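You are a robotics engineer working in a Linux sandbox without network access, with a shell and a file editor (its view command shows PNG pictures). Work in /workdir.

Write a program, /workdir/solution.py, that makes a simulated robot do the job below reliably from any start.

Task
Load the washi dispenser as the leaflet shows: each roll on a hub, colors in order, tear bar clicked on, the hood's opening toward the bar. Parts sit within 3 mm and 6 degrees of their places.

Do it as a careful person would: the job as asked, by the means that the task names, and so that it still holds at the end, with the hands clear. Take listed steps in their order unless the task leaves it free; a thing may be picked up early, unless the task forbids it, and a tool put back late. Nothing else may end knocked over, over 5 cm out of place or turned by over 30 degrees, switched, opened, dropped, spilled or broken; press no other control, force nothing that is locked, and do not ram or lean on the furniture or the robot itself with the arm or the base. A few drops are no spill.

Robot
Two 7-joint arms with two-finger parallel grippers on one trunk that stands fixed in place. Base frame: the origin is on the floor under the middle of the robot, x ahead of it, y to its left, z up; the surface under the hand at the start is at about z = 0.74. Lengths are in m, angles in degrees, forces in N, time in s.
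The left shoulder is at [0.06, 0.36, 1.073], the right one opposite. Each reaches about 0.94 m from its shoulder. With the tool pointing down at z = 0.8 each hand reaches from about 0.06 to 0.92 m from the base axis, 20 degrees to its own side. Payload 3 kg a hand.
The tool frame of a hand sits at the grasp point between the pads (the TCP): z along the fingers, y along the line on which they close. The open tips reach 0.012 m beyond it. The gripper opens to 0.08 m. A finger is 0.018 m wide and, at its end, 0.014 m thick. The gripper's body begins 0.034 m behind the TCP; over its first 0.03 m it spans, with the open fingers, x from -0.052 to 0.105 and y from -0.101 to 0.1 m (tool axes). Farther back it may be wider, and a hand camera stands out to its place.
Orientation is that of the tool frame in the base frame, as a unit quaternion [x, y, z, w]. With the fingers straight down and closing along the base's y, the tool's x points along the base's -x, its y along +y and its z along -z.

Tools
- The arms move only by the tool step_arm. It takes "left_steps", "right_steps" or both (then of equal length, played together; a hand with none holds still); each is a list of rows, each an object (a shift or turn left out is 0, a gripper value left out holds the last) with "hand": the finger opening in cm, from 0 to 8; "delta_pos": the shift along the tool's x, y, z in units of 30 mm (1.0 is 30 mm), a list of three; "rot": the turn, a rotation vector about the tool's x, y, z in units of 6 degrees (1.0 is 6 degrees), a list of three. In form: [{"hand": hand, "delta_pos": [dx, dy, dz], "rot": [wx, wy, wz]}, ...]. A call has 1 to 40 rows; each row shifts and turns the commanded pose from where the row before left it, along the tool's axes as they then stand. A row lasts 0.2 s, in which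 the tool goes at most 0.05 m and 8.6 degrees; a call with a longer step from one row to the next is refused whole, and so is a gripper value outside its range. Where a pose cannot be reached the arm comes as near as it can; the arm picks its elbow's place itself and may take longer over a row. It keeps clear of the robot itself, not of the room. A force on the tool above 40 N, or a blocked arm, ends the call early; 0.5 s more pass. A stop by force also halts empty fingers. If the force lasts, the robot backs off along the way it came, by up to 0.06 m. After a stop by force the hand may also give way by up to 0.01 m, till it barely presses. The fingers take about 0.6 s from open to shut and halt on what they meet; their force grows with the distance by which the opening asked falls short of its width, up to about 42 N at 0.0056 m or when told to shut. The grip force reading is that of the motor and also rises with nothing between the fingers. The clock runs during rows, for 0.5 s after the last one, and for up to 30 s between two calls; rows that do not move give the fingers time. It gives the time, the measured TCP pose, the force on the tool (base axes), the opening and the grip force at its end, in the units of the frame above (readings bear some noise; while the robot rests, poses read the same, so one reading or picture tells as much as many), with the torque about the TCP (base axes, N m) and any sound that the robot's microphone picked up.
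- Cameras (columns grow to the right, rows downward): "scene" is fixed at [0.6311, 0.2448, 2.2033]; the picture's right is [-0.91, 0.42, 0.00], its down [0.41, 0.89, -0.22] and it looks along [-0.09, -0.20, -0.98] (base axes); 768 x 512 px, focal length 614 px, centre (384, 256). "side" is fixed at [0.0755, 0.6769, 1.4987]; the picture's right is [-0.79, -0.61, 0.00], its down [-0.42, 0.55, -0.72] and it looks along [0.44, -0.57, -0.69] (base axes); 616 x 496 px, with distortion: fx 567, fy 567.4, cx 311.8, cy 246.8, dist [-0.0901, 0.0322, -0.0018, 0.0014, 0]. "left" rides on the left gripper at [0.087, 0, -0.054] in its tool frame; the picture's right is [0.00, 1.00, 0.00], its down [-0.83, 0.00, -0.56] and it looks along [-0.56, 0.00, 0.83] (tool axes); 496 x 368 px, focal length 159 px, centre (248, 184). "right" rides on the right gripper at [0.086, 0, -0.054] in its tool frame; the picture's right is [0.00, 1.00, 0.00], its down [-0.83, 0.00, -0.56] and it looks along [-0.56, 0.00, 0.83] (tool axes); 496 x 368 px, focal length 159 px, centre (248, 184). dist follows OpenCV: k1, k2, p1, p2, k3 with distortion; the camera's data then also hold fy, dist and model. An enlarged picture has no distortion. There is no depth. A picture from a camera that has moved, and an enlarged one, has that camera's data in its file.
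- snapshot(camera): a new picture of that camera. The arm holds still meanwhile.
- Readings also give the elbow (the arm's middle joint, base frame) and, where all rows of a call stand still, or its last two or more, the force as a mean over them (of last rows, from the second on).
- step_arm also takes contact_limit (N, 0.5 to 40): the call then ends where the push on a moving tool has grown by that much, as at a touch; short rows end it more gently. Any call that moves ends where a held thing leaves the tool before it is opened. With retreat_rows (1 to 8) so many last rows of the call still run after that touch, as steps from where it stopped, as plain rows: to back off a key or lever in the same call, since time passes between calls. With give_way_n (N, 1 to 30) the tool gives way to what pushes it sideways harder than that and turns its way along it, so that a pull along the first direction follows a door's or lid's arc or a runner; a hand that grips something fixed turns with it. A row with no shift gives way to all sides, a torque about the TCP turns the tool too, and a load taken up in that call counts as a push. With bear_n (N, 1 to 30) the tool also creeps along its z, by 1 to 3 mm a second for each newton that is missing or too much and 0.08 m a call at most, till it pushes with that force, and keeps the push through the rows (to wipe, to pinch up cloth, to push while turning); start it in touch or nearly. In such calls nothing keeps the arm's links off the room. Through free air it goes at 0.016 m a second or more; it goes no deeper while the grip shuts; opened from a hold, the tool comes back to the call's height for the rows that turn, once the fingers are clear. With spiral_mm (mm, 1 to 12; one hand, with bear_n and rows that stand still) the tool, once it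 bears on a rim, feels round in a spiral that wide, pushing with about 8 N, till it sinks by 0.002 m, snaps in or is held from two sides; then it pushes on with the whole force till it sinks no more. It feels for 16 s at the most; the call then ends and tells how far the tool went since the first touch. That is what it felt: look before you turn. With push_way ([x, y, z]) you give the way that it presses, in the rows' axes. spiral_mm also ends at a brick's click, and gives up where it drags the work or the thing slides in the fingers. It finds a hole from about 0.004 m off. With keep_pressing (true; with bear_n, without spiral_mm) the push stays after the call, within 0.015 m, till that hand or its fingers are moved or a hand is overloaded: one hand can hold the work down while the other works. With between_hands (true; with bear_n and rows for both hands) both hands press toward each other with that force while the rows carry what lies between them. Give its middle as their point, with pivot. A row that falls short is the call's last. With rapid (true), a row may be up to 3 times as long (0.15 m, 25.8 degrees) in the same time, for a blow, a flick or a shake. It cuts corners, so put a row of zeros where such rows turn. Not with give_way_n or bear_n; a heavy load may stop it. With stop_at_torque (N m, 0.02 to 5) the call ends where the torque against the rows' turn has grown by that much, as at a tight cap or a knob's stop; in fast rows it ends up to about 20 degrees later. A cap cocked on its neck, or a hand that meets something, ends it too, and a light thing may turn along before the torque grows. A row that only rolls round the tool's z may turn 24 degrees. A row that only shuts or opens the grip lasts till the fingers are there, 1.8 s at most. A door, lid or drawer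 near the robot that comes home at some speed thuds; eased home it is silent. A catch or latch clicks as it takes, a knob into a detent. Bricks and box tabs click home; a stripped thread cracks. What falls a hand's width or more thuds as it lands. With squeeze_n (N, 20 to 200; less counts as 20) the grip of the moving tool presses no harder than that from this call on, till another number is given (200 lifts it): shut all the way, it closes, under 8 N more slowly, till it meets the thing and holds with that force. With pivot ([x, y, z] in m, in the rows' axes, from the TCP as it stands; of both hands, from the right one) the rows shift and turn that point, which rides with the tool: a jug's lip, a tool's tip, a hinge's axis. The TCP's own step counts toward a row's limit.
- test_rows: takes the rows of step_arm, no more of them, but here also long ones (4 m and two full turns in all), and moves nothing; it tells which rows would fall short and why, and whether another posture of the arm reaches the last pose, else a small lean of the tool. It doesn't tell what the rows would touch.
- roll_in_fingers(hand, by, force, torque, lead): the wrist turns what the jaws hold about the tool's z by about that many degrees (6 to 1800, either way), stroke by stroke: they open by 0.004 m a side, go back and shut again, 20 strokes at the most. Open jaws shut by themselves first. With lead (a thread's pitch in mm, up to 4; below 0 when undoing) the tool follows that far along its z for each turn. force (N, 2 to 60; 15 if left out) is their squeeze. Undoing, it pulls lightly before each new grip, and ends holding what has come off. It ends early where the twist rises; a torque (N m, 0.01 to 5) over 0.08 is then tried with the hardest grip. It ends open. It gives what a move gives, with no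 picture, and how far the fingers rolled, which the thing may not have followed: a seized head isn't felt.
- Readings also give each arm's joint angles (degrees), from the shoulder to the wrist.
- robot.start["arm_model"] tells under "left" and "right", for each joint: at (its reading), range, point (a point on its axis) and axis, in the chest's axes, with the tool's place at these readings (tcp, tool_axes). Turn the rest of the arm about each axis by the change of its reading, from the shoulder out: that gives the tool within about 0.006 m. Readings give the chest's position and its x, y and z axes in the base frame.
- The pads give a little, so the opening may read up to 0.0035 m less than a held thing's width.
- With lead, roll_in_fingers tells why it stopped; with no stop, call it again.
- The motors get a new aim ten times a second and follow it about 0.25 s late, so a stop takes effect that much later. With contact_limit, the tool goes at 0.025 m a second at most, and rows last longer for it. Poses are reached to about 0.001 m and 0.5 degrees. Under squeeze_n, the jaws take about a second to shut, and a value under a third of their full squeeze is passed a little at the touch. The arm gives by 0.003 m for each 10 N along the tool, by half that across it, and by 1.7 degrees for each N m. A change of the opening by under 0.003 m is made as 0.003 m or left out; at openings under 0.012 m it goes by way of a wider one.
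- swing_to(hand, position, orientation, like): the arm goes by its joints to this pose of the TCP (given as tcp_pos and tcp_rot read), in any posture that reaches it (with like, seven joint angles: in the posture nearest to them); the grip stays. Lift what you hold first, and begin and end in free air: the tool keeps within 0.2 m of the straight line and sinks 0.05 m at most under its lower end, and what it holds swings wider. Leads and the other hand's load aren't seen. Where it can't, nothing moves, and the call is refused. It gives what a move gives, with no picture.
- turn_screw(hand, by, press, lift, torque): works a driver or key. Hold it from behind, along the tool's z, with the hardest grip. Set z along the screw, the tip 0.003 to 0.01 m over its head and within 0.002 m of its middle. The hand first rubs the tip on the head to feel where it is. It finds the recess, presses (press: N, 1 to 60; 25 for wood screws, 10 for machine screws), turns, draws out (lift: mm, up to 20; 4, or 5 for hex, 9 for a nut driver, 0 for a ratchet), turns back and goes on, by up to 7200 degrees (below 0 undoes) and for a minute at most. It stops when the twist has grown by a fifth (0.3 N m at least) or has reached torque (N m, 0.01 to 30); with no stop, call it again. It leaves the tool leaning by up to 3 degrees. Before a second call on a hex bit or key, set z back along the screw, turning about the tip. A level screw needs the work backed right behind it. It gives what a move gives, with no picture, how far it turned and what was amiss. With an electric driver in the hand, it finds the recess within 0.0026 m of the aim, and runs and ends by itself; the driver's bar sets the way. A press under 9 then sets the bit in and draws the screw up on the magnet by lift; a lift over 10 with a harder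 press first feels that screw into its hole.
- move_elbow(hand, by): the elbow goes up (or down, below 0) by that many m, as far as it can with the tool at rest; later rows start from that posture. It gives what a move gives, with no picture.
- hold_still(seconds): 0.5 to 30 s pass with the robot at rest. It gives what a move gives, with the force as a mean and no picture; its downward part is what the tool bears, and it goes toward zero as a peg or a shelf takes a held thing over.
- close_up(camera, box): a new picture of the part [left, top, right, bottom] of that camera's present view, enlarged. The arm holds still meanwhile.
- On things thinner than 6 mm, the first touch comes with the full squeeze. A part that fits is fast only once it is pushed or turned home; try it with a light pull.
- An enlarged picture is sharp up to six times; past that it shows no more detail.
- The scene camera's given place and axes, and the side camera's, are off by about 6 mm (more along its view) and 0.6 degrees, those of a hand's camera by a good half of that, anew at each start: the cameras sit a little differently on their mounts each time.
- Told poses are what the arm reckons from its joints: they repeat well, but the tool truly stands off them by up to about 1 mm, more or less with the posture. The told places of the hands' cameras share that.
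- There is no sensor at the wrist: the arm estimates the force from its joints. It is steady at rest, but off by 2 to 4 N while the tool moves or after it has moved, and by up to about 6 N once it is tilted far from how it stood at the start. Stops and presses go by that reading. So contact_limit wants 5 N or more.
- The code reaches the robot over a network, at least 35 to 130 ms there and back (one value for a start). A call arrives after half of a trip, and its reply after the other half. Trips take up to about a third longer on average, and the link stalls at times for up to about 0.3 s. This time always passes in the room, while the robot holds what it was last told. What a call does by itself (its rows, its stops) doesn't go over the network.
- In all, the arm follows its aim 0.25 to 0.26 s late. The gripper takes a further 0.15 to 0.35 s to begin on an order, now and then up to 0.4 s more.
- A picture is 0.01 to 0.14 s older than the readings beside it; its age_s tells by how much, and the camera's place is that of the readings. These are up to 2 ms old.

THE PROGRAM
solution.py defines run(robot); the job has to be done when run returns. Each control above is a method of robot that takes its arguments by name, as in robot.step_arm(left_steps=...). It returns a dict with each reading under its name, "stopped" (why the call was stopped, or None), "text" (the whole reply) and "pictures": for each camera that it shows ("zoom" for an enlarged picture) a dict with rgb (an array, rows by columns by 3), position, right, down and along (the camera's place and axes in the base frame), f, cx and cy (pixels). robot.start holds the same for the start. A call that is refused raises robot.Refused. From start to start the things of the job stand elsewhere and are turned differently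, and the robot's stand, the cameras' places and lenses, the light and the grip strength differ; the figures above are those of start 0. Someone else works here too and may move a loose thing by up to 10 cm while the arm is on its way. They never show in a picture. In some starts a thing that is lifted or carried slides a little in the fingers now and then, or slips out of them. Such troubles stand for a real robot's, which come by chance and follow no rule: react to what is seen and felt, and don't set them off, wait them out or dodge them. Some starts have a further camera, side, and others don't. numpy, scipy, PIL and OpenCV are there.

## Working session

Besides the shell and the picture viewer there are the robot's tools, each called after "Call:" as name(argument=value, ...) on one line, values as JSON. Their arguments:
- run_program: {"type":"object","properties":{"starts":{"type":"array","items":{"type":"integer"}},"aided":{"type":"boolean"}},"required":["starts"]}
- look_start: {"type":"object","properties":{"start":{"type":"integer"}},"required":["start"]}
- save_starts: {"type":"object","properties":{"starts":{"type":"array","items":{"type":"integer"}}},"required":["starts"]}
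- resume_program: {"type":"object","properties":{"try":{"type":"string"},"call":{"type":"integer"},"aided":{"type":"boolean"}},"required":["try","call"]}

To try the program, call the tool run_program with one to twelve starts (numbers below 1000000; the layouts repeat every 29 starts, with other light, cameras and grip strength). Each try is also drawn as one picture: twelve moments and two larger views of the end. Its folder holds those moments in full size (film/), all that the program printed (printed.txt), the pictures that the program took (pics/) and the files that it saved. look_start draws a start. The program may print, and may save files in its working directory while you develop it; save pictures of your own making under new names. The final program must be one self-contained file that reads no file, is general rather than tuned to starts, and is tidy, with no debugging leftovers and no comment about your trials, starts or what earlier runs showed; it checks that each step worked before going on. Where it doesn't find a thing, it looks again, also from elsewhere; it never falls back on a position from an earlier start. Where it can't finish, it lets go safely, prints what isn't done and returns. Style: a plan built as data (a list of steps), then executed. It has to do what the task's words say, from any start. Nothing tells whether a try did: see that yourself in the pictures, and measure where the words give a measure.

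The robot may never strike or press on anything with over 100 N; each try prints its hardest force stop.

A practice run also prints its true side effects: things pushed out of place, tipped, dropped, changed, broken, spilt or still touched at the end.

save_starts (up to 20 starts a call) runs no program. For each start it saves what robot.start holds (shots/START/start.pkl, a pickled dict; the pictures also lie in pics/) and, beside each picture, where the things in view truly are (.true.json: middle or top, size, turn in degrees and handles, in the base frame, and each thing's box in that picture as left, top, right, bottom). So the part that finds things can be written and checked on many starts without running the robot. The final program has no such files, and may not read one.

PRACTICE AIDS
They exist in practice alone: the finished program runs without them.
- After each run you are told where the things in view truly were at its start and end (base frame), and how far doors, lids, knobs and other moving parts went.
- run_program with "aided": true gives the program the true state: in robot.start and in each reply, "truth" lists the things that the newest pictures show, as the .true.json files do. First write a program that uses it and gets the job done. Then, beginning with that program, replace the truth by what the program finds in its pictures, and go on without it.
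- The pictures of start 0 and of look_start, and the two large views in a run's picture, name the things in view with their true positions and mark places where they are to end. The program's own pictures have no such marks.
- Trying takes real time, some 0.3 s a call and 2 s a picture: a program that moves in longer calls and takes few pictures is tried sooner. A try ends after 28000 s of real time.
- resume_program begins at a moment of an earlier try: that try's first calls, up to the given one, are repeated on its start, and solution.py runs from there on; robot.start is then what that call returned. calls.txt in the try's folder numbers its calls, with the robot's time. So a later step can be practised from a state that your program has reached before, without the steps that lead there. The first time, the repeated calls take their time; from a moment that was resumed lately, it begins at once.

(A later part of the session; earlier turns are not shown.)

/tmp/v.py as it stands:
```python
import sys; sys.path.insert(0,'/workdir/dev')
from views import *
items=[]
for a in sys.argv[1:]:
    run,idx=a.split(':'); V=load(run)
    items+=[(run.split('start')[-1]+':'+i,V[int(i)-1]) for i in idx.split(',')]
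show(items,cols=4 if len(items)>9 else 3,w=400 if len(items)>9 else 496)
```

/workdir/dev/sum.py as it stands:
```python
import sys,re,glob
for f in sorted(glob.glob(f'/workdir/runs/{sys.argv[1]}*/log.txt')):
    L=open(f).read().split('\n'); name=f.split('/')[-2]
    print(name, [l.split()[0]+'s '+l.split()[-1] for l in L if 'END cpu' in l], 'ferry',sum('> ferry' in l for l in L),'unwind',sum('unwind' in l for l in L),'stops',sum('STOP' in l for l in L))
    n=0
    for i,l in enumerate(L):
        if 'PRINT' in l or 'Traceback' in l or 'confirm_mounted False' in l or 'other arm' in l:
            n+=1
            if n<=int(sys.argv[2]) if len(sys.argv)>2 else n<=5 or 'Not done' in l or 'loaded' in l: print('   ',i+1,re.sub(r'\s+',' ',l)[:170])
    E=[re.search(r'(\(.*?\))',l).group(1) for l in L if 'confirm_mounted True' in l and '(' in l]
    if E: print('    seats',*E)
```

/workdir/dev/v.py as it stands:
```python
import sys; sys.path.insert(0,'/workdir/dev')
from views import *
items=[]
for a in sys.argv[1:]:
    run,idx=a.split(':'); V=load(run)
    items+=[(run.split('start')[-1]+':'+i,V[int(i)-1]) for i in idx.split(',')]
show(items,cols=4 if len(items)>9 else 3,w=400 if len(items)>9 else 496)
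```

View /tmp/s.png

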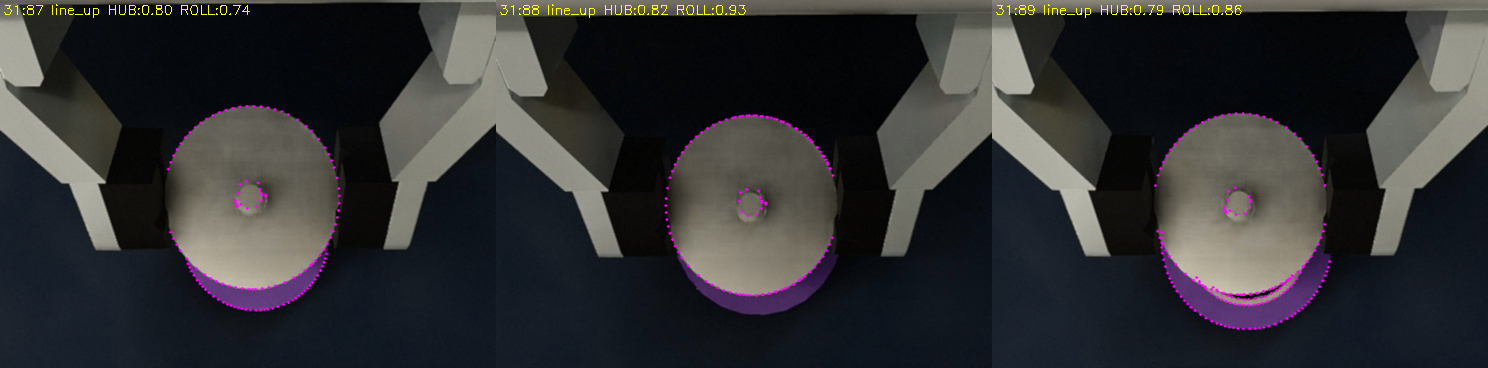

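Call:
run_program(starts=[38,60,61,73,79,81,53,55,56,57,37,39], aided=true)

```text
start 38: the program ran to its end; ended at 923 s after 692 calls; force stops 0; side effects: none; picture: runs/022_start38/film.png
truly, at the start (base frame, m): dispenser base middle [0.399, 0.013, 0.773], turned -90.0 degrees; tape hub middle [0.243, -0.273, 0.763], turned -115.0 degrees; wide washi roll middle [0.544, 0.039, 0.755], turned -84.0 degrees; tape hub middle [0.356, -0.32, 0.763], turned 157.0 degrees; wide washi roll middle [0.515, -0.082, 0.757], turned -142.0 degrees; tape hub middle [0.527, -0.27, 0.763], turned -156.0 degrees; wide washi roll middle [0.4, 0.306, 0.757], turned -52.0 degrees; tape hub middle [0.251, 0.004, 0.763], turned 80.0 degrees; wide washi roll middle [0.281, 0.086, 0.757], turned -138.0 degrees; tape hub middle [0.312, -0.257, 0.763], turned 146.0 degrees; wide washi roll middle [0.253, 0.346, 0.757], turned 75.0 degrees; dispenser hood middle [0.437, 0.188, 0.785], turned -7.0 degrees; tear bar middle [0.468, -0.232, 0.763], turned -90.0 degrees; dispenser leaflet middle [0.698, 0.019, 0.873], turned -91.0 degrees; dispenser board middle [0.387, 0.013, 0.749], turned -90.0 degrees
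truly, at the end (base frame, m): dispenser base middle [0.399, 0.013, 0.773], turned -89.0 degrees; tape hub middle [0.408, -0.053, 0.789], turned 0.0 degrees; wide washi roll middle [0.407, 0.077, 0.788], turned 1.0 degrees; tape hub middle [0.408, 0.012, 0.789], turned 1.0 degrees; wide washi roll middle [0.407, 0.045, 0.788], turned -179.0 degrees; tape hub middle [0.407, 0.077, 0.789], turned -179.0 degrees; wide washi roll middle [0.408, 0.012, 0.788], turned -180.0 degrees; tape hub middle [0.407, 0.045, 0.789], turned 1.0 degrees; wide washi roll middle [0.408, -0.02, 0.788], turned -179.0 degrees; tape hub middle [0.408, -0.02, 0.789], turned 1.0 degrees; wide washi roll middle [0.408, -0.053, 0.788], turned 0.0 degrees; dispenser hood middle [0.407, 0.013, 0.797], turned -90.0 degrees; tear bar middle [0.362, 0.012, 0.781], turned -89.0 degrees; caddy middle [0.435, -0.73, 0.757], turned -90.0 degrees
The dispenser is loaded.

start 60: the program ran to its end; ended at 888 s after 679 calls; force stops 0; side effects: none; picture: runs/022_start60/film.png
truly, at the start (base frame, m): dispenser base middle [0.57, 0.029, 0.773], turned 138.0 degrees; tape hub middle [0.439, -0.354, 0.755], turned 13.0 degrees; wide washi roll middle [0.728, -0.012, 0.757], turned -57.0 degrees; tape hub middle [0.625, -0.208, 0.763], turned -121.0 degrees; wide washi roll middle [0.756, 0.156, 0.755], turned 38.0 degrees; tape hub middle [0.555, -0.266, 0.763], turned 116.0 degrees; wide washi roll middle [0.435, 0.3, 0.753], turned 112.0 degrees; tape hub middle [0.534, -0.134, 0.763], turned 20.0 degrees; wide washi roll middle [0.513, 0.438, 0.755], turned -121.0 degrees; tape hub middle [0.721, -0.177, 0.763], turned 172.0 degrees; wide washi roll middle [0.543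, 0.246, 0.757], turned 159.0 degrees; dispenser hood middle [0.66, 0.293, 0.785], turned 81.0 degrees; tear bar middle [0.68, -0.195, 0.763], turned -90.0 degrees; dispenser board middle [0.6, 0.05, 0.749], turned -90.0 degrees; dispenser leaflet middle [0.912, 0.101, 0.873], turned -87.0 degrees
truly, at the end (base frame, m): dispenser base middle [0.568, 0.028, 0.773], turned 139.0 degrees; tape hub middle [0.513, 0.064, 0.789], turned 49.0 degrees; wide washi roll middle [0.612, -0.02, 0.788], turned 49.0 degrees; tape hub middle [0.587, 0.001, 0.789], turned -131.0 degrees; wide washi roll middle [0.587, 0.001, 0.788], turned 49.0 degrees; tape hub middle [0.563, 0.021, 0.789], turned 49.0 degrees; wide washi roll middle [0.563, 0.021, 0.788], turned 49.0 degrees; tape hub middle [0.538, 0.043, 0.789], turned 49.0 degrees; wide washi roll middle [0.538, 0.043, 0.788], turned 49.0 degrees; tape hub middle [0.612, -0.02, 0.789], turned 49.0 degrees; wide washi roll middle [0.513, 0.065, 0.788], turned 49.0 degrees; dispenser hood middle [0.564, 0.022, 0.797], turned 139.0 degrees; tear bar middle [0.593, 0.056, 0.781], turned -41.0 degrees; burnisher middle [0.485, -0.64, 0.752], turned -86.0 degrees; caddy middle [0.635, -0.68, 0.757], turned -90.0 degrees
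put a hub into roll 5: the right arm did not get where it was sent (stopped in row 13 (right hand): the held thing left the tool; 
put the hood on: the left arm did not get where it was sent (stopped in row 6 (left hand): the held thing left the tool; the comma
The dispenser is loaded.

start 61: the program ran to its end; ended at 905 s after 665 calls; force stops 0; side effects: none; picture: runs/022_start61/film.png
truly, at the start (base frame, m): dispenser base middle [0.475, -0.162, 0.773], turned -174.0 degrees; tape hub middle [0.617, -0.258, 0.763], turned -174.0 degrees; wide washi roll middle [0.54, 0.112, 0.757], turned -133.0 degrees; tape hub middle [0.533, -0.449, 0.763], turned -141.0 degrees; wide washi roll middle [0.345, 0.082, 0.756], turned -37.0 degrees; tape hub middle [0.439, -0.507, 0.755], turned -131.0 degrees; wide washi roll middle [0.367, -0.027, 0.757], turned -176.0 degrees; tape hub middle [0.317, -0.306, 0.754], turned -88.0 degrees; wide washi roll middle [0.385, 0.232, 0.757], turned 89.0 degrees; tape hub middle [0.442, -0.372, 0.763], turned -151.0 degrees; wide washi roll middle [0.655, 0.104, 0.756], turned -48.0 degrees; dispenser hood middle [0.522, 0.267, 0.785], turned 163.0 degrees; tear bar middle [0.381, -0.492, 0.756], turned -100.0 degrees; dispenser board middle [0.5, -0.1, 0.749], turned -90.0 degrees; dispenser leaflet middle [0.812, -0.114, 0.873], turned -92.0 degrees; burnisher middle [0.385, -0.79, 0.752], turned -86.0 degrees
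truly, at the end (base frame, m): dispenser base middle [0.475, -0.164, 0.773], turned -174.0 degrees; tape hub middle [0.539, -0.165, 0.789], turned -84.0 degrees; wide washi roll middle [0.539, -0.165, 0.788], turned 96.0 degrees; tape hub middle [0.507, -0.168, 0.789], turned -84.0 degrees; wide washi roll middle [0.507, -0.168, 0.788], turned 96.0 degrees; tape hub middle [0.443, -0.175, 0.789], turned -84.0 degrees; wide washi roll middle [0.475, -0.173, 0.788], turned -84.0 degrees; tape hub middle [0.411, -0.179, 0.789], turned 96.0 degrees; wide washi roll middle [0.442, -0.175, 0.788], turned -84.0 degrees; tape hub middle [0.475, -0.172, 0.789], turned 96.0 degrees; wide washi roll middle [0.41, -0.18, 0.788], turned 96.0 degrees; dispenser hood middle [0.476, -0.172, 0.797], turned -174.0 degrees; tear bar middle [0.471, -0.127, 0.781], turned 7.0 degrees; caddy middle [0.535, -0.83, 0.757], turned -90.0 degrees; burnisher middle [0.385, -0.79, 0.752], turned -86.0 degrees
The dispenser is loaded.

start 73: the program ran to its end; ended at 831 s after 623 calls; force stops 0; side effects: none; picture: runs/022_start73/film.png
truly, at the start (base frame, m): dispenser base middle [0.536, 0.165, 0.773], turned 165.0 degrees; tape hub middle [0.619, -0.01, 0.763], turned -10.0 degrees; wide washi roll middle [0.382, 0.094, 0.757], turned -88.0 degrees; tape hub middle [0.376, -0.138, 0.763], turned -55.0 degrees; wide washi roll middle [0.343, 0.023, 0.755], turned 130.0 degrees; tape hub middle [0.362, -0.311, 0.755], turned -19.0 degrees; wide washi roll middle [0.338, 0.388, 0.754], turned 10.0 degrees; tape hub middle [0.518, -0.009, 0.763], turned 3.0 degrees; wide washi roll middle [0.339, 0.235, 0.754], turned 76.0 degrees; tape hub middle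 [0.566, -0.163, 0.763], turned 112.0 degrees; wide washi roll middle [0.434, 0.487, 0.755], turned -136.0 degrees; dispenser hood middle [0.592, 0.413, 0.785], turned -130.0 degrees; tear bar middle [0.5, -0.267, 0.755], turned -8.0 degrees; dispenser leaflet middle [0.812, 0.015, 0.873], turned -102.0 degrees; dispenser board middle [0.5, 0.1, 0.749], turned -90.0 degrees
truly, at the end (base frame, m): dispenser base middle [0.536, 0.167, 0.773], turned 164.0 degrees; tape hub middle [0.597, 0.142, 0.789], turned 74.0 degrees; wide washi roll middle [0.596, 0.142, 0.788], turned -106.0 degrees; tape hub middle [0.534, 0.159, 0.789], turned -106.0 degrees; wide washi roll middle [0.564, 0.151, 0.788], turned 74.0 degrees; tape hub middle [0.471, 0.177, 0.789], turned -106.0 degrees; wide washi roll middle [0.534, 0.158, 0.788], turned -106.0 degrees; tape hub middle [0.565, 0.15, 0.789], turned 74.0 degrees; wide washi roll middle [0.503, 0.167, 0.788], turned 75.0 degrees; tape hub middle [0.503, 0.167, 0.789], turned -105.0 degrees; wide washi roll middle [0.47, 0.177, 0.788], turned 74.0 degrees; dispenser hood middle [0.534, 0.159, 0.797], turned 165.0 degrees; tear bar middle [0.546, 0.203, 0.781], turned -15.0 degrees; caddy middle [0.535, -0.63, 0.757], turned -90.0 degrees; burnisher middle [0.385, -0.59, 0.752], turned -86.0 degrees
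put the hood on: the left arm did not get where it was sent (stopped in row 4 (left hand): the held thing left the tool; the comma
The dispenser is loaded.

start 79: the program ran to its end; ended at 798 s after 642 calls; force stops 0; side effects: none; picture: runs/022_start79/film.png
truly, at the start (base frame, m): dispenser base middle [0.414, 0.053, 0.773], turned 170.0 degrees; tape hub middle [0.405, -0.043, 0.763], turned -76.0 degrees; wide washi roll middle [0.619, 0.049, 0.757], turned -148.0 degrees; tape hub middle [0.531, -0.216, 0.763], turned -46.0 degrees; wide washi roll middle [0.343, 0.367, 0.755], turned 103.0 degrees; tape hub middle [0.417, -0.36, 0.754], turned 72.0 degrees; wide washi roll middle [0.414, 0.316, 0.757], turned 79.0 degrees; tape hub middle [0.624, -0.12, 0.763], turned -91.0 degrees; wide washi roll middle [0.472, 0.401, 0.757], turned 28.0 degrees; tape hub middle [0.481, -0.287, 0.763], turned -106.0 degrees; wide washi roll middle [0.407, 0.239, 0.757], turned -143.0 degrees; dispenser hood middle [0.661, 0.312, 0.784], turned -87.0 degrees; tear bar middle [0.635, -0.249, 0.755], turned 64.0 degrees; dispenser leaflet middle [0.8, 0.05, 0.873], turned -90.0 degrees; dispenser board middle [0.5, 0.05, 0.749], turned -90.0 degrees
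truly, at the end (base frame, m): dispenser base middle [0.415, 0.053, 0.773], turned 170.0 degrees; tape hub middle [0.348, 0.056, 0.789], turned -100.0 degrees; wide washi roll middle [0.476, 0.033, 0.788], turned 79.0 degrees; tape hub middle [0.444, 0.04, 0.789], turned -100.0 degrees; wide washi roll middle [0.444, 0.04, 0.788], turned -100.0 degrees; tape hub middle [0.38, 0.051, 0.789], turned -100.0 degrees; wide washi roll middle [0.412, 0.046, 0.788], turned 80.0 degrees; tape hub middle [0.476, 0.033, 0.789], turned -101.0 degrees; wide washi roll middle [0.38, 0.051, 0.788], turned -100.0 degrees; tape hub middle [0.413, 0.045, 0.789], turned 80.0 degrees; wide washi roll middle [0.348, 0.056, 0.788], turned 80.0 degrees; dispenser hood middle [0.413, 0.046, 0.797], turned 170.0 degrees; tear bar middle [0.421, 0.089, 0.781], turned 170.0 degrees; caddy middle [0.535, -0.68, 0.757], turned -90.0 degrees; burnisher middle [0.385, -0.64, 0.752], turned -86.0 degrees
The dispenser is loaded.

start 81: the program ran to its end; ended at 903 s after 677 calls; force stops 0; side effects: none; picture: runs/022_start81/film.png
truly, at the start (base frame, m): dispenser base middle [0.675, -0.081, 0.773], turned -103.0 degrees; tape hub middle [0.556, -0.169, 0.764], turned 45.0 degrees; wide washi roll middle [0.651, 0.228, 0.757], turned -18.0 degrees; tape hub middle [0.701, -0.394, 0.763], turned 90.0 degrees; wide washi roll middle [0.494, -0.117, 0.754], turned -37.0 degrees; tape hub middle [0.512, -0.348, 0.763], turned 109.0 degrees; wide washi roll middle [0.624, 0.344, 0.755], turned -135.0 degrees; tape hub middle [0.774, -0.238, 0.763], turned -20.0 degrees; wide washi roll middle [0.515, 0.126, 0.757], turned 140.0 degrees; tape hub middle [0.591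, -0.277, 0.763], turned 146.0 degrees; wide washi roll middle [0.501, 0.317, 0.754], turned 153.0 degrees; dispenser hood middle [0.801, 0.262, 0.783], turned -152.0 degrees; tear bar middle [0.794, -0.365, 0.755], turned -49.0 degrees; dispenser board middle [0.657, -0.044, 0.749], turned -91.0 degrees; dispenser leaflet middle [0.968, -0.055, 0.873], turned -87.0 degrees
truly, at the end (base frame, m): dispenser base middle [0.673, -0.08, 0.773], turned -104.0 degrees; tape hub middle [0.674, -0.114, 0.789], turned -14.0 degrees; wide washi roll middle [0.696, -0.02, 0.788], turned -14.0 degrees; tape hub middle [0.696, -0.02, 0.789], turned -14.0 degrees; wide washi roll middle [0.688, -0.051, 0.788], turned -14.0 degrees; tape hub middle [0.682, -0.083, 0.789], turned 166.0 degrees; wide washi roll middle [0.682, -0.084, 0.788], turned 166.0 degrees; tape hub middle [0.666, -0.146, 0.789], turned 166.0 degrees; wide washi roll middle [0.674, -0.114, 0.788], turned 166.0 degrees; tape hub middle [0.688, -0.051, 0.789], turned -14.0 degrees; wide washi roll middle [0.665, -0.146, 0.788], turned -14.0 degrees; dispenser hood middle [0.681, -0.081, 0.797], turned -104.0 degrees; tear bar middle [0.637, -0.072, 0.781], turned 76.0 degrees; burnisher middle [0.535, -0.74, 0.752], turned -86.0 degrees; caddy middle [0.685, -0.78, 0.757], turned -90.0 degrees
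put a hub into roll 2: the hub is not where it was
The dispenser is loaded.

start 53: the program ran to its end; ended at 947 s after 684 calls; force stops 0; side effects: none; picture: runs/022_start53/film.png
truly, at the start (base frame, m): dispenser base middle [0.595, 0.036, 0.773], turned 173.0 degrees; tape hub middle [0.827, -0.1, 0.755], turned 85.0 degrees; wide washi roll middle [0.781, 0.054, 0.757], turned 138.0 degrees; tape hub middle [0.713, -0.14, 0.763], turned -44.0 degrees; wide washi roll middle [0.511, 0.229, 0.757], turned -126.0 degrees; tape hub middle [0.558, -0.182, 0.763], turned -93.0 degrees; wide washi roll middle [0.548, 0.47, 0.757], turned -121.0 degrees; tape hub middle [0.832, -0.011, 0.755], turned 50.0 degrees; wide washi roll middle [0.487, 0.392, 0.754], turned -68.0 degrees; tape hub middle [0.611, -0.273, 0.763], turned -27.0 degrees; wide washi roll middle [0.71, 0.147, 0.757], turned 152.0 degrees; dispenser hood middle [0.728, 0.37, 0.785], turned -71.0 degrees; tear bar middle [0.748, -0.241, 0.755], turned 44.0 degrees; dispenser board middle [0.65, 0.1, 0.749], turned -90.0 degrees; dispenser leaflet middle [0.951, 0.093, 0.873], turned -91.0 degrees
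truly, at the end (base frame, m): dispenser base middle [0.595, 0.038, 0.773], turned 173.0 degrees; tape hub middle [0.562, 0.034, 0.789], turned -97.0 degrees; wide washi roll middle [0.658, 0.023, 0.788], turned -97.0 degrees; tape hub middle [0.594, 0.03, 0.789], turned -97.0 degrees; wide washi roll middle [0.626, 0.026, 0.788], turned 83.0 degrees; tape hub middle [0.659, 0.023, 0.789], turned 83.0 degrees; wide washi roll middle [0.593, 0.03, 0.788], turned -97.0 degrees; tape hub middle [0.53, 0.039, 0.789], turned -97.0 degrees; wide washi roll middle [0.562, 0.034, 0.788], turned -97.0 degrees; tape hub middle [0.626, 0.026, 0.789], turned -97.0 degrees; wide washi roll middle [0.529, 0.039, 0.788], turned -97.0 degrees; dispenser hood middle [0.594, 0.03, 0.797], turned 173.0 degrees; tear bar middle [0.6, 0.075, 0.781], turned 173.0 degrees; burnisher middle [0.535, -0.59, 0.752], turned -86.0 degrees; caddy middle [0.685, -0.63, 0.757], turned -90.0 degrees
put a hub into roll 1: the hub is not where it was
The dispenser is loaded.

start 55: the program ran to its end; ended at 862 s after 684 calls; force stops 0; side effects: none; picture: runs/022_start55/film.png
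truly, at the start (base frame, m): dispenser base middle [0.651, 0.083, 0.773], turned 15.0 degrees; tape hub middle [0.788, 0.008, 0.763], turned -1.0 degrees; wide washi roll middle [0.716, 0.321, 0.757], turned -125.0 degrees; tape hub middle [0.833, -0.23, 0.763], turned -86.0 degrees; wide washi roll middle [0.82, 0.227, 0.757], turned -96.0 degrees; tape hub middle [0.655, -0.2, 0.763], turned -92.0 degrees; wide washi roll middle [0.582, 0.436, 0.754], turned -17.0 degrees; tape hub middle [0.753, -0.067, 0.763], turned -71.0 degrees; wide washi roll middle [0.538, 0.209, 0.753], turned -147.0 degrees; tape hub middle [0.717, -0.221, 0.763], turned 116.0 degrees; wide washi roll middle [0.556, 0.309, 0.757], turned 88.0 degrees; dispenser hood middle [0.839, 0.372, 0.781], turned -91.0 degrees; tear bar middle [0.722, -0.313, 0.755], turned -26.0 degrees; dispenser board middle [0.707, 0.049, 0.749], turned -89.0 degrees
truly, at the end (base frame, m): dispenser base middle [0.651, 0.083, 0.773], turned 15.0 degrees; tape hub middle [0.649, 0.091, 0.789], turned 105.0 degrees; wide washi roll middle [0.587, 0.075, 0.788], turned 105.0 degrees; tape hub middle [0.587, 0.075, 0.789], turned -75.0 degrees; wide washi roll middle [0.618, 0.083, 0.788], turned -75.0 degrees; tape hub middle [0.644, -0.171, 0.765], turned -134.0 degrees; wide washi roll middle [0.649, 0.091, 0.788], turned -75.0 degrees; tape hub middle [0.681, 0.099, 0.789], turned 105.0 degrees; wide washi roll middle [0.681, 0.099, 0.788], turned 105.0 degrees; tape hub middle [0.618, 0.083, 0.789], turned 105.0 degrees; wide washi roll middle [0.699, -0.051, 0.757], turned -14.0 degrees; dispenser hood middle [0.839, 0.372, 0.781], turned -91.0 degrees; tear bar middle [0.722, -0.313, 0.755], turned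 -26.0 degrees; burnisher middle [0.585, -0.64, 0.752], turned -86.0 degrees; caddy middle [0.735, -0.68, 0.757], turned -90.0 degrees
put a hub into roll 1: the right arm did not get where it was sent (stopped in row 2 (right hand): the held thing left the tool; t
put a hub into roll 1: the hub is not where it was
put a hub into roll 5: no hand can get at the hub
put a hub into roll 5: no hand can get at the hub
Not done: put a hub into roll 5; hang roll 5 in its bay; click the tear bar on; put the hood on

start 56: the program ran to its end; ended at 878 s after 679 calls; force stops 0; side effects: none; picture: runs/022_start56/film.png
truly, at the start (base frame, m): dispenser base middle [0.612, 0.05, 0.773], turned -90.0 degrees; tape hub middle [0.778, -0.141, 0.755], turned -92.0 degrees; wide washi roll middle [0.49, 0.406, 0.757], turned -86.0 degrees; tape hub middle [0.562, -0.291, 0.763], turned 12.0 degrees; wide washi roll middle [0.516, 0.321, 0.757], turned -150.0 degrees; tape hub middle [0.483, -0.361, 0.755], turned 13.0 degrees; wide washi roll middle [0.641, 0.211, 0.757], turned 141.0 degrees; tape hub middle [0.481, -0.033, 0.763], turned 31.0 degrees; wide washi roll middle [0.469, 0.085, 0.757], turned 9.0 degrees; tape hub middle [0.462, -0.188, 0.763], turned -31.0 degrees; wide washi roll middle [0.714, 0.124, 0.757], turned 32.0 degrees; dispenser hood middle [0.754, 0.365, 0.783], turned -163.0 degrees; tear bar middle [0.648, -0.22, 0.762], turned -62.0 degrees; dispenser board middle [0.6, 0.05, 0.749], turned -90.0 degrees; burnisher middle [0.485, -0.64, 0.752], turned -86.0 degrees; caddy middle [0.635, -0.68, 0.757], turned -90.0 degrees
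truly, at the end (base frame, m): dispenser base middle [0.612, 0.051, 0.773], turned -90.0 degrees; tape hub middle [0.621, 0.018, 0.789], turned 180.0 degrees; wide washi roll middle [0.62, 0.115, 0.788], turned -178.0 degrees; tape hub middle [0.621, -0.014, 0.789], turned 0.0 degrees; wide washi roll middle [0.62, 0.082, 0.788], turned 180.0 degrees; tape hub middle [0.621, 0.05, 0.789], turned 180.0 degrees; wide washi roll middle [0.621, 0.05, 0.788], turned -180.0 degrees; tape hub middle [0.62, 0.115, 0.789], turned 0.0 degrees; wide washi roll middle [0.621, 0.018, 0.788], turned 0.0 degrees; tape hub middle [0.62, 0.082, 0.789], turned -180.0 degrees; wide washi roll middle [0.621, -0.015, 0.788], turned 0.0 degrees; dispenser hood middle [0.62, 0.051, 0.797], turned -90.0 degrees; tear bar middle [0.575, 0.051, 0.781], turned -90.0 degrees; burnisher middle [0.485, -0.64, 0.752], turned -86.0 degrees; caddy middle [0.635, -0.68, 0.757], turned -90.0 degrees
put a hub into roll 3: the hub is not where it was
The dispenser is loaded.

start 57: the program ran to its end; ended at 806 s after 629 calls; force stops 0; side effects: none; picture: runs/022_start57/film.png
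truly, at the start (base frame, m): dispenser base middle [0.652, -0.073, 0.773], turned -89.0 degrees; tape hub middle [0.739, 0.026, 0.763], turned 104.0 degrees; wide washi roll middle [0.778, -0.073, 0.757], turned -22.0 degrees; tape hub middle [0.539, -0.421, 0.763], turned 90.0 degrees; wide washi roll middle [0.484, -0.091, 0.755], turned 12.0 degrees; tape hub middle [0.669, -0.404, 0.763], turned 87.0 degrees; wide washi roll middle [0.57, 0.168, 0.757], turned 58.0 degrees; tape hub middle [0.632, -0.244, 0.763], turned 96.0 degrees; wide washi roll middle [0.522, 0.269, 0.757], turned -57.0 degrees; tape hub middle [0.507, -0.361, 0.763], turned 48.0 degrees; wide washi roll middle [0.569, -0.145, 0.757], turned -173.0 degrees; dispenser hood middle [0.78, 0.287, 0.781], turned 138.0 degrees; tear bar middle [0.757, -0.374, 0.755], turned -78.0 degrees; dispenser board middle [0.64, -0.073, 0.749], turned -89.0 degrees; dispenser leaflet middle [0.954, -0.125, 0.873], turned -95.0 degrees
truly, at the end (base frame, m): dispenser base middle [0.653, -0.074, 0.773], turned -89.0 degrees; tape hub middle [0.66, -0.041, 0.789], turned -179.0 degrees; wide washi roll middle [0.66, -0.009, 0.788], turned -179.0 degrees; tape hub middle [0.662, -0.074, 0.789], turned 1.0 degrees; wide washi roll middle [0.66, -0.04, 0.788], turned 1.0 degrees; tape hub middle [0.66, -0.009, 0.789], turned -179.0 degrees; wide washi roll middle [0.662, -0.075, 0.788], turned 1.0 degrees; tape hub middle [0.662, -0.139, 0.789], turned 1.0 degrees; wide washi roll middle [0.662, -0.106, 0.788], turned -179.0 degrees; tape hub middle [0.662, -0.106, 0.789], turned 1.0 degrees; wide washi roll middle [0.662, -0.139, 0.788], turned -179.0 degrees; dispenser hood middle [0.661, -0.073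, 0.797], turned -89.0 degrees; tear bar middle [0.616, -0.074, 0.781], turned 91.0 degrees; burnisher middle [0.535, -0.79, 0.752], turned -86.0 degrees; caddy middle [0.685, -0.83, 0.757], turned -90.0 degrees
The dispenser is loaded.

start 37: the program ran to its end; ended at 728 s after 557 calls; force stops 0; side effects: none; picture: runs/022_start37/film.png
truly, at the start (base frame, m): dispenser base middle [0.515, -0.168, 0.773], turned -170.0 degrees; tape hub middle [0.765, -0.278, 0.754], turned 3.0 degrees; wide washi roll middle [0.611, 0.058, 0.757], turned -117.0 degrees; tape hub middle [0.542, -0.479, 0.763], turned -163.0 degrees; wide washi roll middle [0.469, -0.017, 0.757], turned -54.0 degrees; tape hub middle [0.517, -0.371, 0.763], turned 135.0 degrees; wide washi roll middle [0.455, 0.127, 0.757], turned 12.0 degrees; tape hub middle [0.453, -0.339, 0.763], turned 99.0 degrees; wide washi roll middle [0.725, -0.024, 0.757], turned -175.0 degrees; tape hub middle [0.621, -0.472, 0.763], turned 82.0 degrees; wide washi roll middle [0.438, 0.261, 0.754], turned -88.0 degrees; dispenser hood middle [0.567, 0.303, 0.782], turned -174.0 degrees; tear bar middle [0.678, -0.384, 0.763], turned 81.0 degrees; dispenser board middle [0.6, -0.1, 0.749], turned -90.0 degrees; burnisher middle [0.485, -0.79, 0.752], turned -86.0 degrees
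truly, at the end (base frame, m): dispenser base middle [0.514, -0.167, 0.773], turned -170.0 degrees; tape hub middle [0.451, -0.186, 0.789], turned -80.0 degrees; wide washi roll middle [0.578, -0.164, 0.788], turned 100.0 degrees; tape hub middle [0.515, -0.176, 0.789], turned 100.0 degrees; wide washi roll middle [0.547, -0.17, 0.788], turned -80.0 degrees; tape hub middle [0.547, -0.17, 0.789], turned 100.0 degrees; wide washi roll middle [0.515, -0.176, 0.788], turned -80.0 degrees; tape hub middle [0.483, -0.181, 0.789], turned -81.0 degrees; wide washi roll middle [0.483, -0.181, 0.788], turned 99.0 degrees; tape hub middle [0.579, -0.164, 0.789], turned -80.0 degrees; wide washi roll middle [0.451, -0.186, 0.788], turned 99.0 degrees; dispenser hood middle [0.516, -0.176, 0.797], turned -171.0 degrees; tear bar middle [0.508, -0.131, 0.781], turned -170.0 degrees; burnisher middle [0.485, -0.79, 0.752], turned -86.0 degrees; caddy middle [0.635, -0.83, 0.757], turned -90.0 degrees
The dispenser is loaded.

start 39: the program ran to its end; ended at 779 s after 590 calls; force stops 0; side effects: none; picture: runs/022_start39/film.png
truly, at the start (base frame, m): dispenser base middle [0.624, 0.016, 0.773], turned 171.0 degrees; tape hub middle [0.569, -0.098, 0.763], turned -9.0 degrees; wide washi roll middle [0.452, 0.033, 0.757], turned -92.0 degrees; tape hub middle [0.498, -0.322, 0.763], turned 121.0 degrees; wide washi roll middle [0.479, 0.234, 0.757], turned -15.0 degrees; tape hub middle [0.578, -0.317, 0.763], turned -139.0 degrees; wide washi roll middle [0.557, 0.345, 0.757], turned -166.0 degrees; tape hub middle [0.452, 0.095, 0.763], turned 164.0 degrees; wide washi roll middle [0.602, 0.238, 0.757], turned -47.0 degrees; tape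 hub middle [0.615, -0.234, 0.763], turned -18.0 degrees; wide washi roll middle [0.628, 0.41, 0.757], turned 175.0 degrees; dispenser hood middle [0.689, 0.281, 0.785], turned -90.0 degrees; tear bar middle [0.739, -0.265, 0.755], turned -118.0 degrees; dispenser board middle [0.598, 0.036, 0.749], turned -90.0 degrees; dispenser leaflet middle [0.894, 0.125, 0.873], turned -84.0 degrees; burnisher middle [0.485, -0.64, 0.752], turned -86.0 degrees
truly, at the end (base frame, m): dispenser base middle [0.624, 0.015, 0.773], turned 171.0 degrees; tape hub middle [0.654, 0.002, 0.789], turned 81.0 degrees; wide washi roll middle [0.686, -0.003, 0.788], turned 81.0 degrees; tape hub middle [0.558, 0.018, 0.789], turned -99.0 degrees; wide washi roll middle [0.654, 0.002, 0.788], turned -99.0 degrees; tape hub middle [0.59, 0.013, 0.789], turned -99.0 degrees; wide washi roll middle [0.622, 0.007, 0.788], turned -99.0 degrees; tape hub middle [0.687, -0.003, 0.789], turned 81.0 degrees; wide washi roll middle [0.59, 0.013, 0.788], turned -99.0 degrees; tape hub middle [0.622, 0.007, 0.789], turned -99.0 degrees; wide washi roll middle [0.558, 0.018, 0.788], turned 81.0 degrees; dispenser hood middle [0.623, 0.007, 0.797], turned 171.0 degrees; tear bar middle [0.63, 0.052, 0.781], turned -9.0 degrees; burnisher middle [0.485, -0.64, 0.752], turned -86.0 degrees; caddy middle [0.635, -0.68, 0.757], turned -90.0 degrees
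The dispenser is loaded.
```

```bash
cd /workdir; python dev/sum.py 022 7; grep -n -E "hub HUB|PRINT" runs/022_start55/log.txt | cut -c1-170 | sed -n 1,60p
```

```text
022_start37 ['728s 95'] ferry 1 unwind 23 stops 2
    306  728 c557 v109 PRINT The dispenser is loaded.
    seats (1.6,-0.0,-0.5) (1.6,0.3,-0.5) (1.4,-0.3,-0.5) (1.4,0.0,-0.5) (0.1,-1.4,-0.5) (-0.4,1.0,0.0)
022_start38 ['923s 173'] ferry 4 unwind 9 stops 2
    339  923 c692 v179 PRINT The dispenser is loaded.
    seats (1.2,-0.1,-0.5) (0.7,-0.6,-0.5) (1.2,0.8,-0.5) (0.6,0.2,-0.5) (1.1,0.6,-0.5) (0.1,-0.2,0.0)
022_start39 ['779s 122'] ferry 3 unwind 7 stops 2
    315  779 c590 v135 PRINT The dispenser is loaded.
    seats (1.0,-0.1,-0.5) (0.9,-0.1,-0.5) (0.7,0.0,-0.5) (0.7,-0.9,-0.5) (0.6,-0.8,-0.5) (-0.3,-0.1,0.0)
022_start53 ['947s 129'] ferry 6 unwind 10 stops 2
    55  134 c94 v39 PRINT put a hub into roll 1: the hub is not where it was
    384  947 c684 v146 PRINT The dispenser is loaded.
    seats (1.5,1.1,-0.5) (0.3,-0.1,-0.5) (1.1,-1.0,-0.5) (-0.3,-0.2,-0.5) (0.4,-0.2,-0.5) (0.0,-0.1,0.0)
022_start55 ['862s 224'] ferry 16 unwind 14 stops 1
    58  126 c94 v36 PRINT put a hub into roll 1: the right arm did not get where it was sent (stopped in row 2 (right hand): the held thing left the tool; the commanded pose is 
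    85  168 c125 v55 PRINT put a hub into roll 1: the hub is not where it was
    324  713 c534 v132 PRINT put a hub into roll 5: no hand can get at the hub
    344  725 c549 v141 PRINT put a hub into roll 5: no hand can get at the hub
    364  737 c562 v150 PRINT put a hub into roll 5: no hand can get at the hub
    384  748 c575 v159 PRINT put a hub into roll 5: no hand can get at the hub
    404  760 c588 v168 PRINT put a hub into roll 5: no hand can get at the hub
    seats (1.2,0.6,-0.5) (0.7,0.3,-0.5) (0.1,0.0,-0.5) (0.6,-0.5,-0.5)
022_start56 ['878s 120'] ferry 6 unwind 10 stops 3
    159  331 c273 v66 PRINT put a hub into roll 3: the hub is not where it was
    382  878 c679 v139 PRINT The dispenser is loaded.
    seats (1.1,-1.2,-0.5) (0.5,-0.2,-0.5) (1.0,-0.2,-0.5) (0.5,0.8,-0.5) (-0.1,0.8,-0.5) (-0.0,-0.2,0.0)
022_start57 ['806s 110'] ferry 4 unwind 22 stops 3
    350  806 c629 v123 PRINT The dispenser is loaded.
    seats (1.2,-0.1,-0.5) (-0.3,-0.6,-0.5) (1.1,-0.2,-0.5) (0.6,-0.8,-0.5) (1.0,-0.4,-0.5) (-0.9,-0.2,0.0)
022_start60 ['888s 147'] ferry 3 unwind 9 stops 3
    246  617 c472 v108 PRINT put a hub into roll 5: the right arm did not get where it was sent (stopped in row 13 (right hand): the held thing left the tool; the commanded pose 
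    336  813 c624 v141 PRINT put the hood on: the left arm did not get where it was sent (stopped in row 6 (left hand): the held thing left the tool; the commanded pose is now th
    372  888 c679 v156 PRINT The dispenser is loaded.
    seats (1.0,-1.3,-0.5) (0.4,-0.8,-0.5) (0.4,-1.1,-0.5) (0.4,-1.4,-0.5) (0.7,-0.0,-0.5) (-0.9,-1.0,0.0)
022_start61 ['905s 129'] ferry 4 unwind 31 stops 1
    363  905 c665 v136 PRINT The dispenser is loaded.
    seats (0.6,-0.4,-0.5) (0.3,0.2,-0.5) (0.8,-0.2,-0.5) (1.4,-0.7,-0.5) (0.2,1.0,-0.5) (-0.2,-0.1,0.0)
022_start73 ['831s 109'] ferry 4 unwind 7 stops 3
    317  748 c564 v113 PRINT put the hood on: the left arm did not get where it was sent (stopped in row 4 (left hand): the held thing left the tool; the commanded pose is now th
    354  831 c623 v128 PRINT The dispenser is loaded.
    seats (0.7,0.4,-0.5) (0.4,-0.3,-0.5) (-0.1,0.0,-0.5) (-0.7,0.3,-0.5) (1.0,0.2,-0.5) (-0.3,0.0,0.0)
022_start79 ['798s 127'] ferry 4 unwind 18 stops 3
    342  798 c642 v156 PRINT The dispenser is loaded.
    seats (0.6,0.7,-0.5) (0.7,-0.6,-0.5) (0.6,0.0,-0.5) (0.6,-0.3,-0.5) (0.4,0.3,-0.5) (0.8,-1.0,0.0)
022_start81 ['903s 119'] ferry 5 unwind 22 stops 1
    106  239 c191 v51 PRINT put a hub into roll 2: the hub is not where it was
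    379  903 c677 v138 PRINT The dispenser is loaded.
    seats (0.7,-0.5,-0.5) (-0.1,-0.3,-0.5) (1.3,-0.7,-0.5) (0.4,0.0,-0.5) (0.9,0.0,-0.5) (-1.0,-0.2,0.0)
31:        hub HUB (0.751,-0.066,0.764) t0 err(-2.2,0.7,1.2) T0
32:        hub HUB (0.654,-0.199,0.765) t0 err(-0.8,0.7,2.4) T0
33:        hub HUB (0.716,-0.220,0.763) t31 err(-1.0,0.8,0.2) T31
34:        hub HUB (0.786,0.008,0.764) t0 err(-2.1,0.4,1.3) T0
35:        hub HUB (0.832,-0.229,0.763) t0 err(-1.1,0.9,0.3) T0 [17s]
53:  119 c88  v36    inspect HUB:0.80 hub HUB (0.752,-0.067,0.763) t0 err(-1.0,0.2,-0.1) T0
58:  126 c94  v36   PRINT put a hub into roll 1: the right arm did not get where it was sent (stopped in row 2 (right hand): the held thing left the tool; the commanded p
71:        hub HUB (0.750,-0.067,0.764) t0 err(-1.7,0.2,1.1) T0
72:        hub HUB (0.656,-0.202,0.765) t19 err(0.8,-1.9,2.4) T0
73:        hub HUB (0.716,-0.220,0.763) t31 err(-1.0,0.7,0.3) T31
74:        hub HUB (0.786,0.008,0.764) t0 err(-2.1,0.3,1.1) T0
75:        hub HUB (0.832,-0.229,0.763) t0 err(-1.1,0.7,0.2) T0 [17s]
80:  165 c122 v54    inspect HUB:0.44 hub HUB (0.645,-0.180,0.759) t13 err(1.4,-8.6,-6.0) T79
85:  168 c125 v55   PRINT put a hub into roll 1: the hub is not where it was
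98:        hub HUB (0.750,-0.066,0.765) t0 err(-1.8,0.5,1.5) T0
99:        hub HUB (0.643,-0.170,0.765) t79 err(-1.2,0.9,0.5) T79
100:        hub HUB (0.716,-0.220,0.763) t31 err(-0.8,1.0,0.4) T31
101:        hub HUB (0.786,0.009,0.764) t0 err(-1.9,0.6,1.4) T0
102:        hub HUB (0.832,-0.229,0.764) t0 err(-1.0,1.1,0.6) T0 [18s]
107:  206 c153 v73    inspect HUB:0.80 hub HUB (0.832,-0.230,0.763) t0 err(-0.6,0.3,0.4) T0
114:  219 c165 v75    measure_load HUB:0.72 w33.8 held(1.5,0.7,15.4) ax(-15,-1,-55) hub HUB (0.659,-0.030,0.806) t1 err(-0.2,0.1,0.6) T1
115:  222 c169 v76    measure_load HUB:0.70 w33.8 held(0.9,0.7,15.4) ax(-14,-1,-55) hub HUB (0.658,-0.030,0.785) t0 err(-0.9,0.7,0.2) T0
159:  330 c246 v88    inspect HUB:0.82 hub HUB (0.717,-0.221,0.763) t31 err(-0.4,0.4,-0.4) T31
166:  343 c258 v90    measure_load HUB:0.76 w33.8 held(-2.0,0.6,14.7) ax(15,-1,-55) hub HUB (0.658,-0.032,0.806) t1 err(0.0,0.3,0.2) T1
167:  346 c261 v91    measure_load HUB:0.76 w33.8 held(-2.2,0.6,14.5) ax(15,-1,-55) hub HUB (0.659,-0.031,0.785) t0 err(-1.0,0.0,0.2) T0
209:  443 c332 v103   inspect HUB:0.76 hub HUB (0.788,0.008,0.764) t0 err(0.4,-0.2,1.0) T0
216:  456 c344 v105   measure_load HUB:0.66 w33.8 held(-1.8,0.0,16.5) ax(15,1,-55) hub HUB (0.679,-0.030,0.804) t1 err(0.1,0.5,-0.4) T1
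217:  459 c348 v106   measure_load HUB:0.66 w33.8 held(-2.2,-0.0,16.2) ax(15,1,-55) hub HUB (0.678,-0.031,0.785) t1 err(-0.4,0.3,-0.5) T1
270:  597 c440 v118   inspect HUB:0.76 hub HUB (0.752,-0.067,0.764) t0 err(0.2,-0.3,1.0) T0
277:  610 c452 v120   measure_load HUB:0.66 w33.8 held(-2.3,-0.0,16.4) ax(15,1,-55) hub HUB (0.659,-0.031,0.804) t1 err(-0.6,0.1,-0.2) T1
278:  614 c456 v121   measure_load HUB:0.69 w33.8 held(-2.5,0.1,16.1) ax(15,1,-55) hub HUB (0.659,-0.032,0.784) t0 err(-0.6,0.3,-0.3) T0
324:  713 c534 v132  PRINT put a hub into roll 5: no hand can get at the hub
337:        hub HUB (0.643,-0.170,0.765) t79 err(-1.1,0.8,0.2) T79 [9s]
342:  725 c549 v141    ! ferry no hand can get at the hub HUB:0.79
343:  725 c549 v141   ! insert_hub no hand can get at the hub HUB:0.79
344:  725 c549 v141  PRINT put a hub into roll 5: no hand can get at the hub
357:        hub HUB (0.643,-0.170,0.765) t79 err(-1.2,0.7,0.4) T79 [8s]
362:  737 c562 v150    ! ferry no hand can get at the hub HUB:0.78
363:  737 c562 v150   ! insert_hub no hand can get at the hub HUB:0.78
364:  737 c562 v150  PRINT put a hub into roll 5: no hand can get at the hub
377:        hub HUB (0.643,-0.170,0.765) t79 err(-1.2,0.7,0.4) T79 [9s]
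382:  748 c575 v159    ! ferry no hand can get at the hub HUB:0.79
383:  748 c575 v159   ! insert_hub no hand can get at the hub HUB:0.79
384:  748 c575 v159  PRINT put a hub into roll 5: no hand can get at the hub
397:        hub HUB (0.643,-0.170,0.765) t79 err(-1.1,0.8,0.3) T79 [9s]
402:  760 c588 v168    ! ferry no hand can get at the hub HUB:0.79
403:  760 c588 v168   ! insert_hub no hand can get at the hub HUB:0.79
404:  760 c588 v168  PRINT put a hub into roll 5: no hand can get at the hub
417:        hub HUB (0.643,-0.170,0.765) t79 err(-1.3,0.7,0.1) T79 [9s]
422:  771 c601 v177    ! ferry no hand can get at the hub HUB:0.78
423:  771 c601 v177   ! insert_hub no hand can get at the hub HUB:0.78
424:  771 c601 v177  PRINT put a hub into roll 5: no hand can get at the hub
437:        hub HUB (0.643,-0.170,0.765) t79 err(-1.1,0.7,0.3) T79 [8s]
442:  783 c614 v186    ! ferry no hand can get at the hub HUB:0.78
443:  783 c614 v186   ! insert_hub no hand can get at the hub HUB:0.78
444:  783 c614 v186  PRINT put a hub into roll 5: no hand can get at the hub
457:        hub HUB (0.643,-0.170,0.765) t79 err(-1.1,0.8,0.5) T79 [9s]
462:  794 c627 v195    ! ferry no hand can get at the hub HUB:0.78
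463:  794 c627 v195   ! insert_hub no hand can get at the hub HUB:0.78
464:  794 c627 v195  PRINT put a hub into roll 5: no hand can get at the hub
```

```bash
cd /workdir; sed -n 76,86p runs/022_start55/log.txt | cut -c1-170; python dev/v.py 022_start55:50,51,53,54,55,141
```

```text
  137 c117 v53   > insert_hub roll 1
  137 c117 v53    choose hub right cost 0.3 (0.654,-0.199,0.781) yaw126 lean4
  159 c119 v53     travel l (0.550,0.600,1.052) yaw-0 lean0 J(-42,1,16,120,-0,59,-26)
  165 c121 v53    travel r (0.655,-0.198,0.835) yaw126 lean4 J(-3,33,20,112,-24,39,-93)
  165 c122 v54    inspect HUB:0.44 hub HUB (0.645,-0.180,0.759) t13 err(1.4,-8.6,-6.0) T79
  165 c122 v54    choose hub right cost 3.9 (0.648,-0.177,0.774) yaw76 lean13
  168 c124 v54    travel r (0.652,-0.178,0.830) yaw76 lean13 J(8,37,12,101,-17,55,-46)
  168 c125 v55     ! inspect the hub is not where it was HUB:0.27
  168 c125 v55    ! insert_hub the hub is not where it was HUB:0.27
  168 c125 v55   PRINT put a hub into roll 1: the hub is not where it was
  168 c125 v55   > withdraw
```

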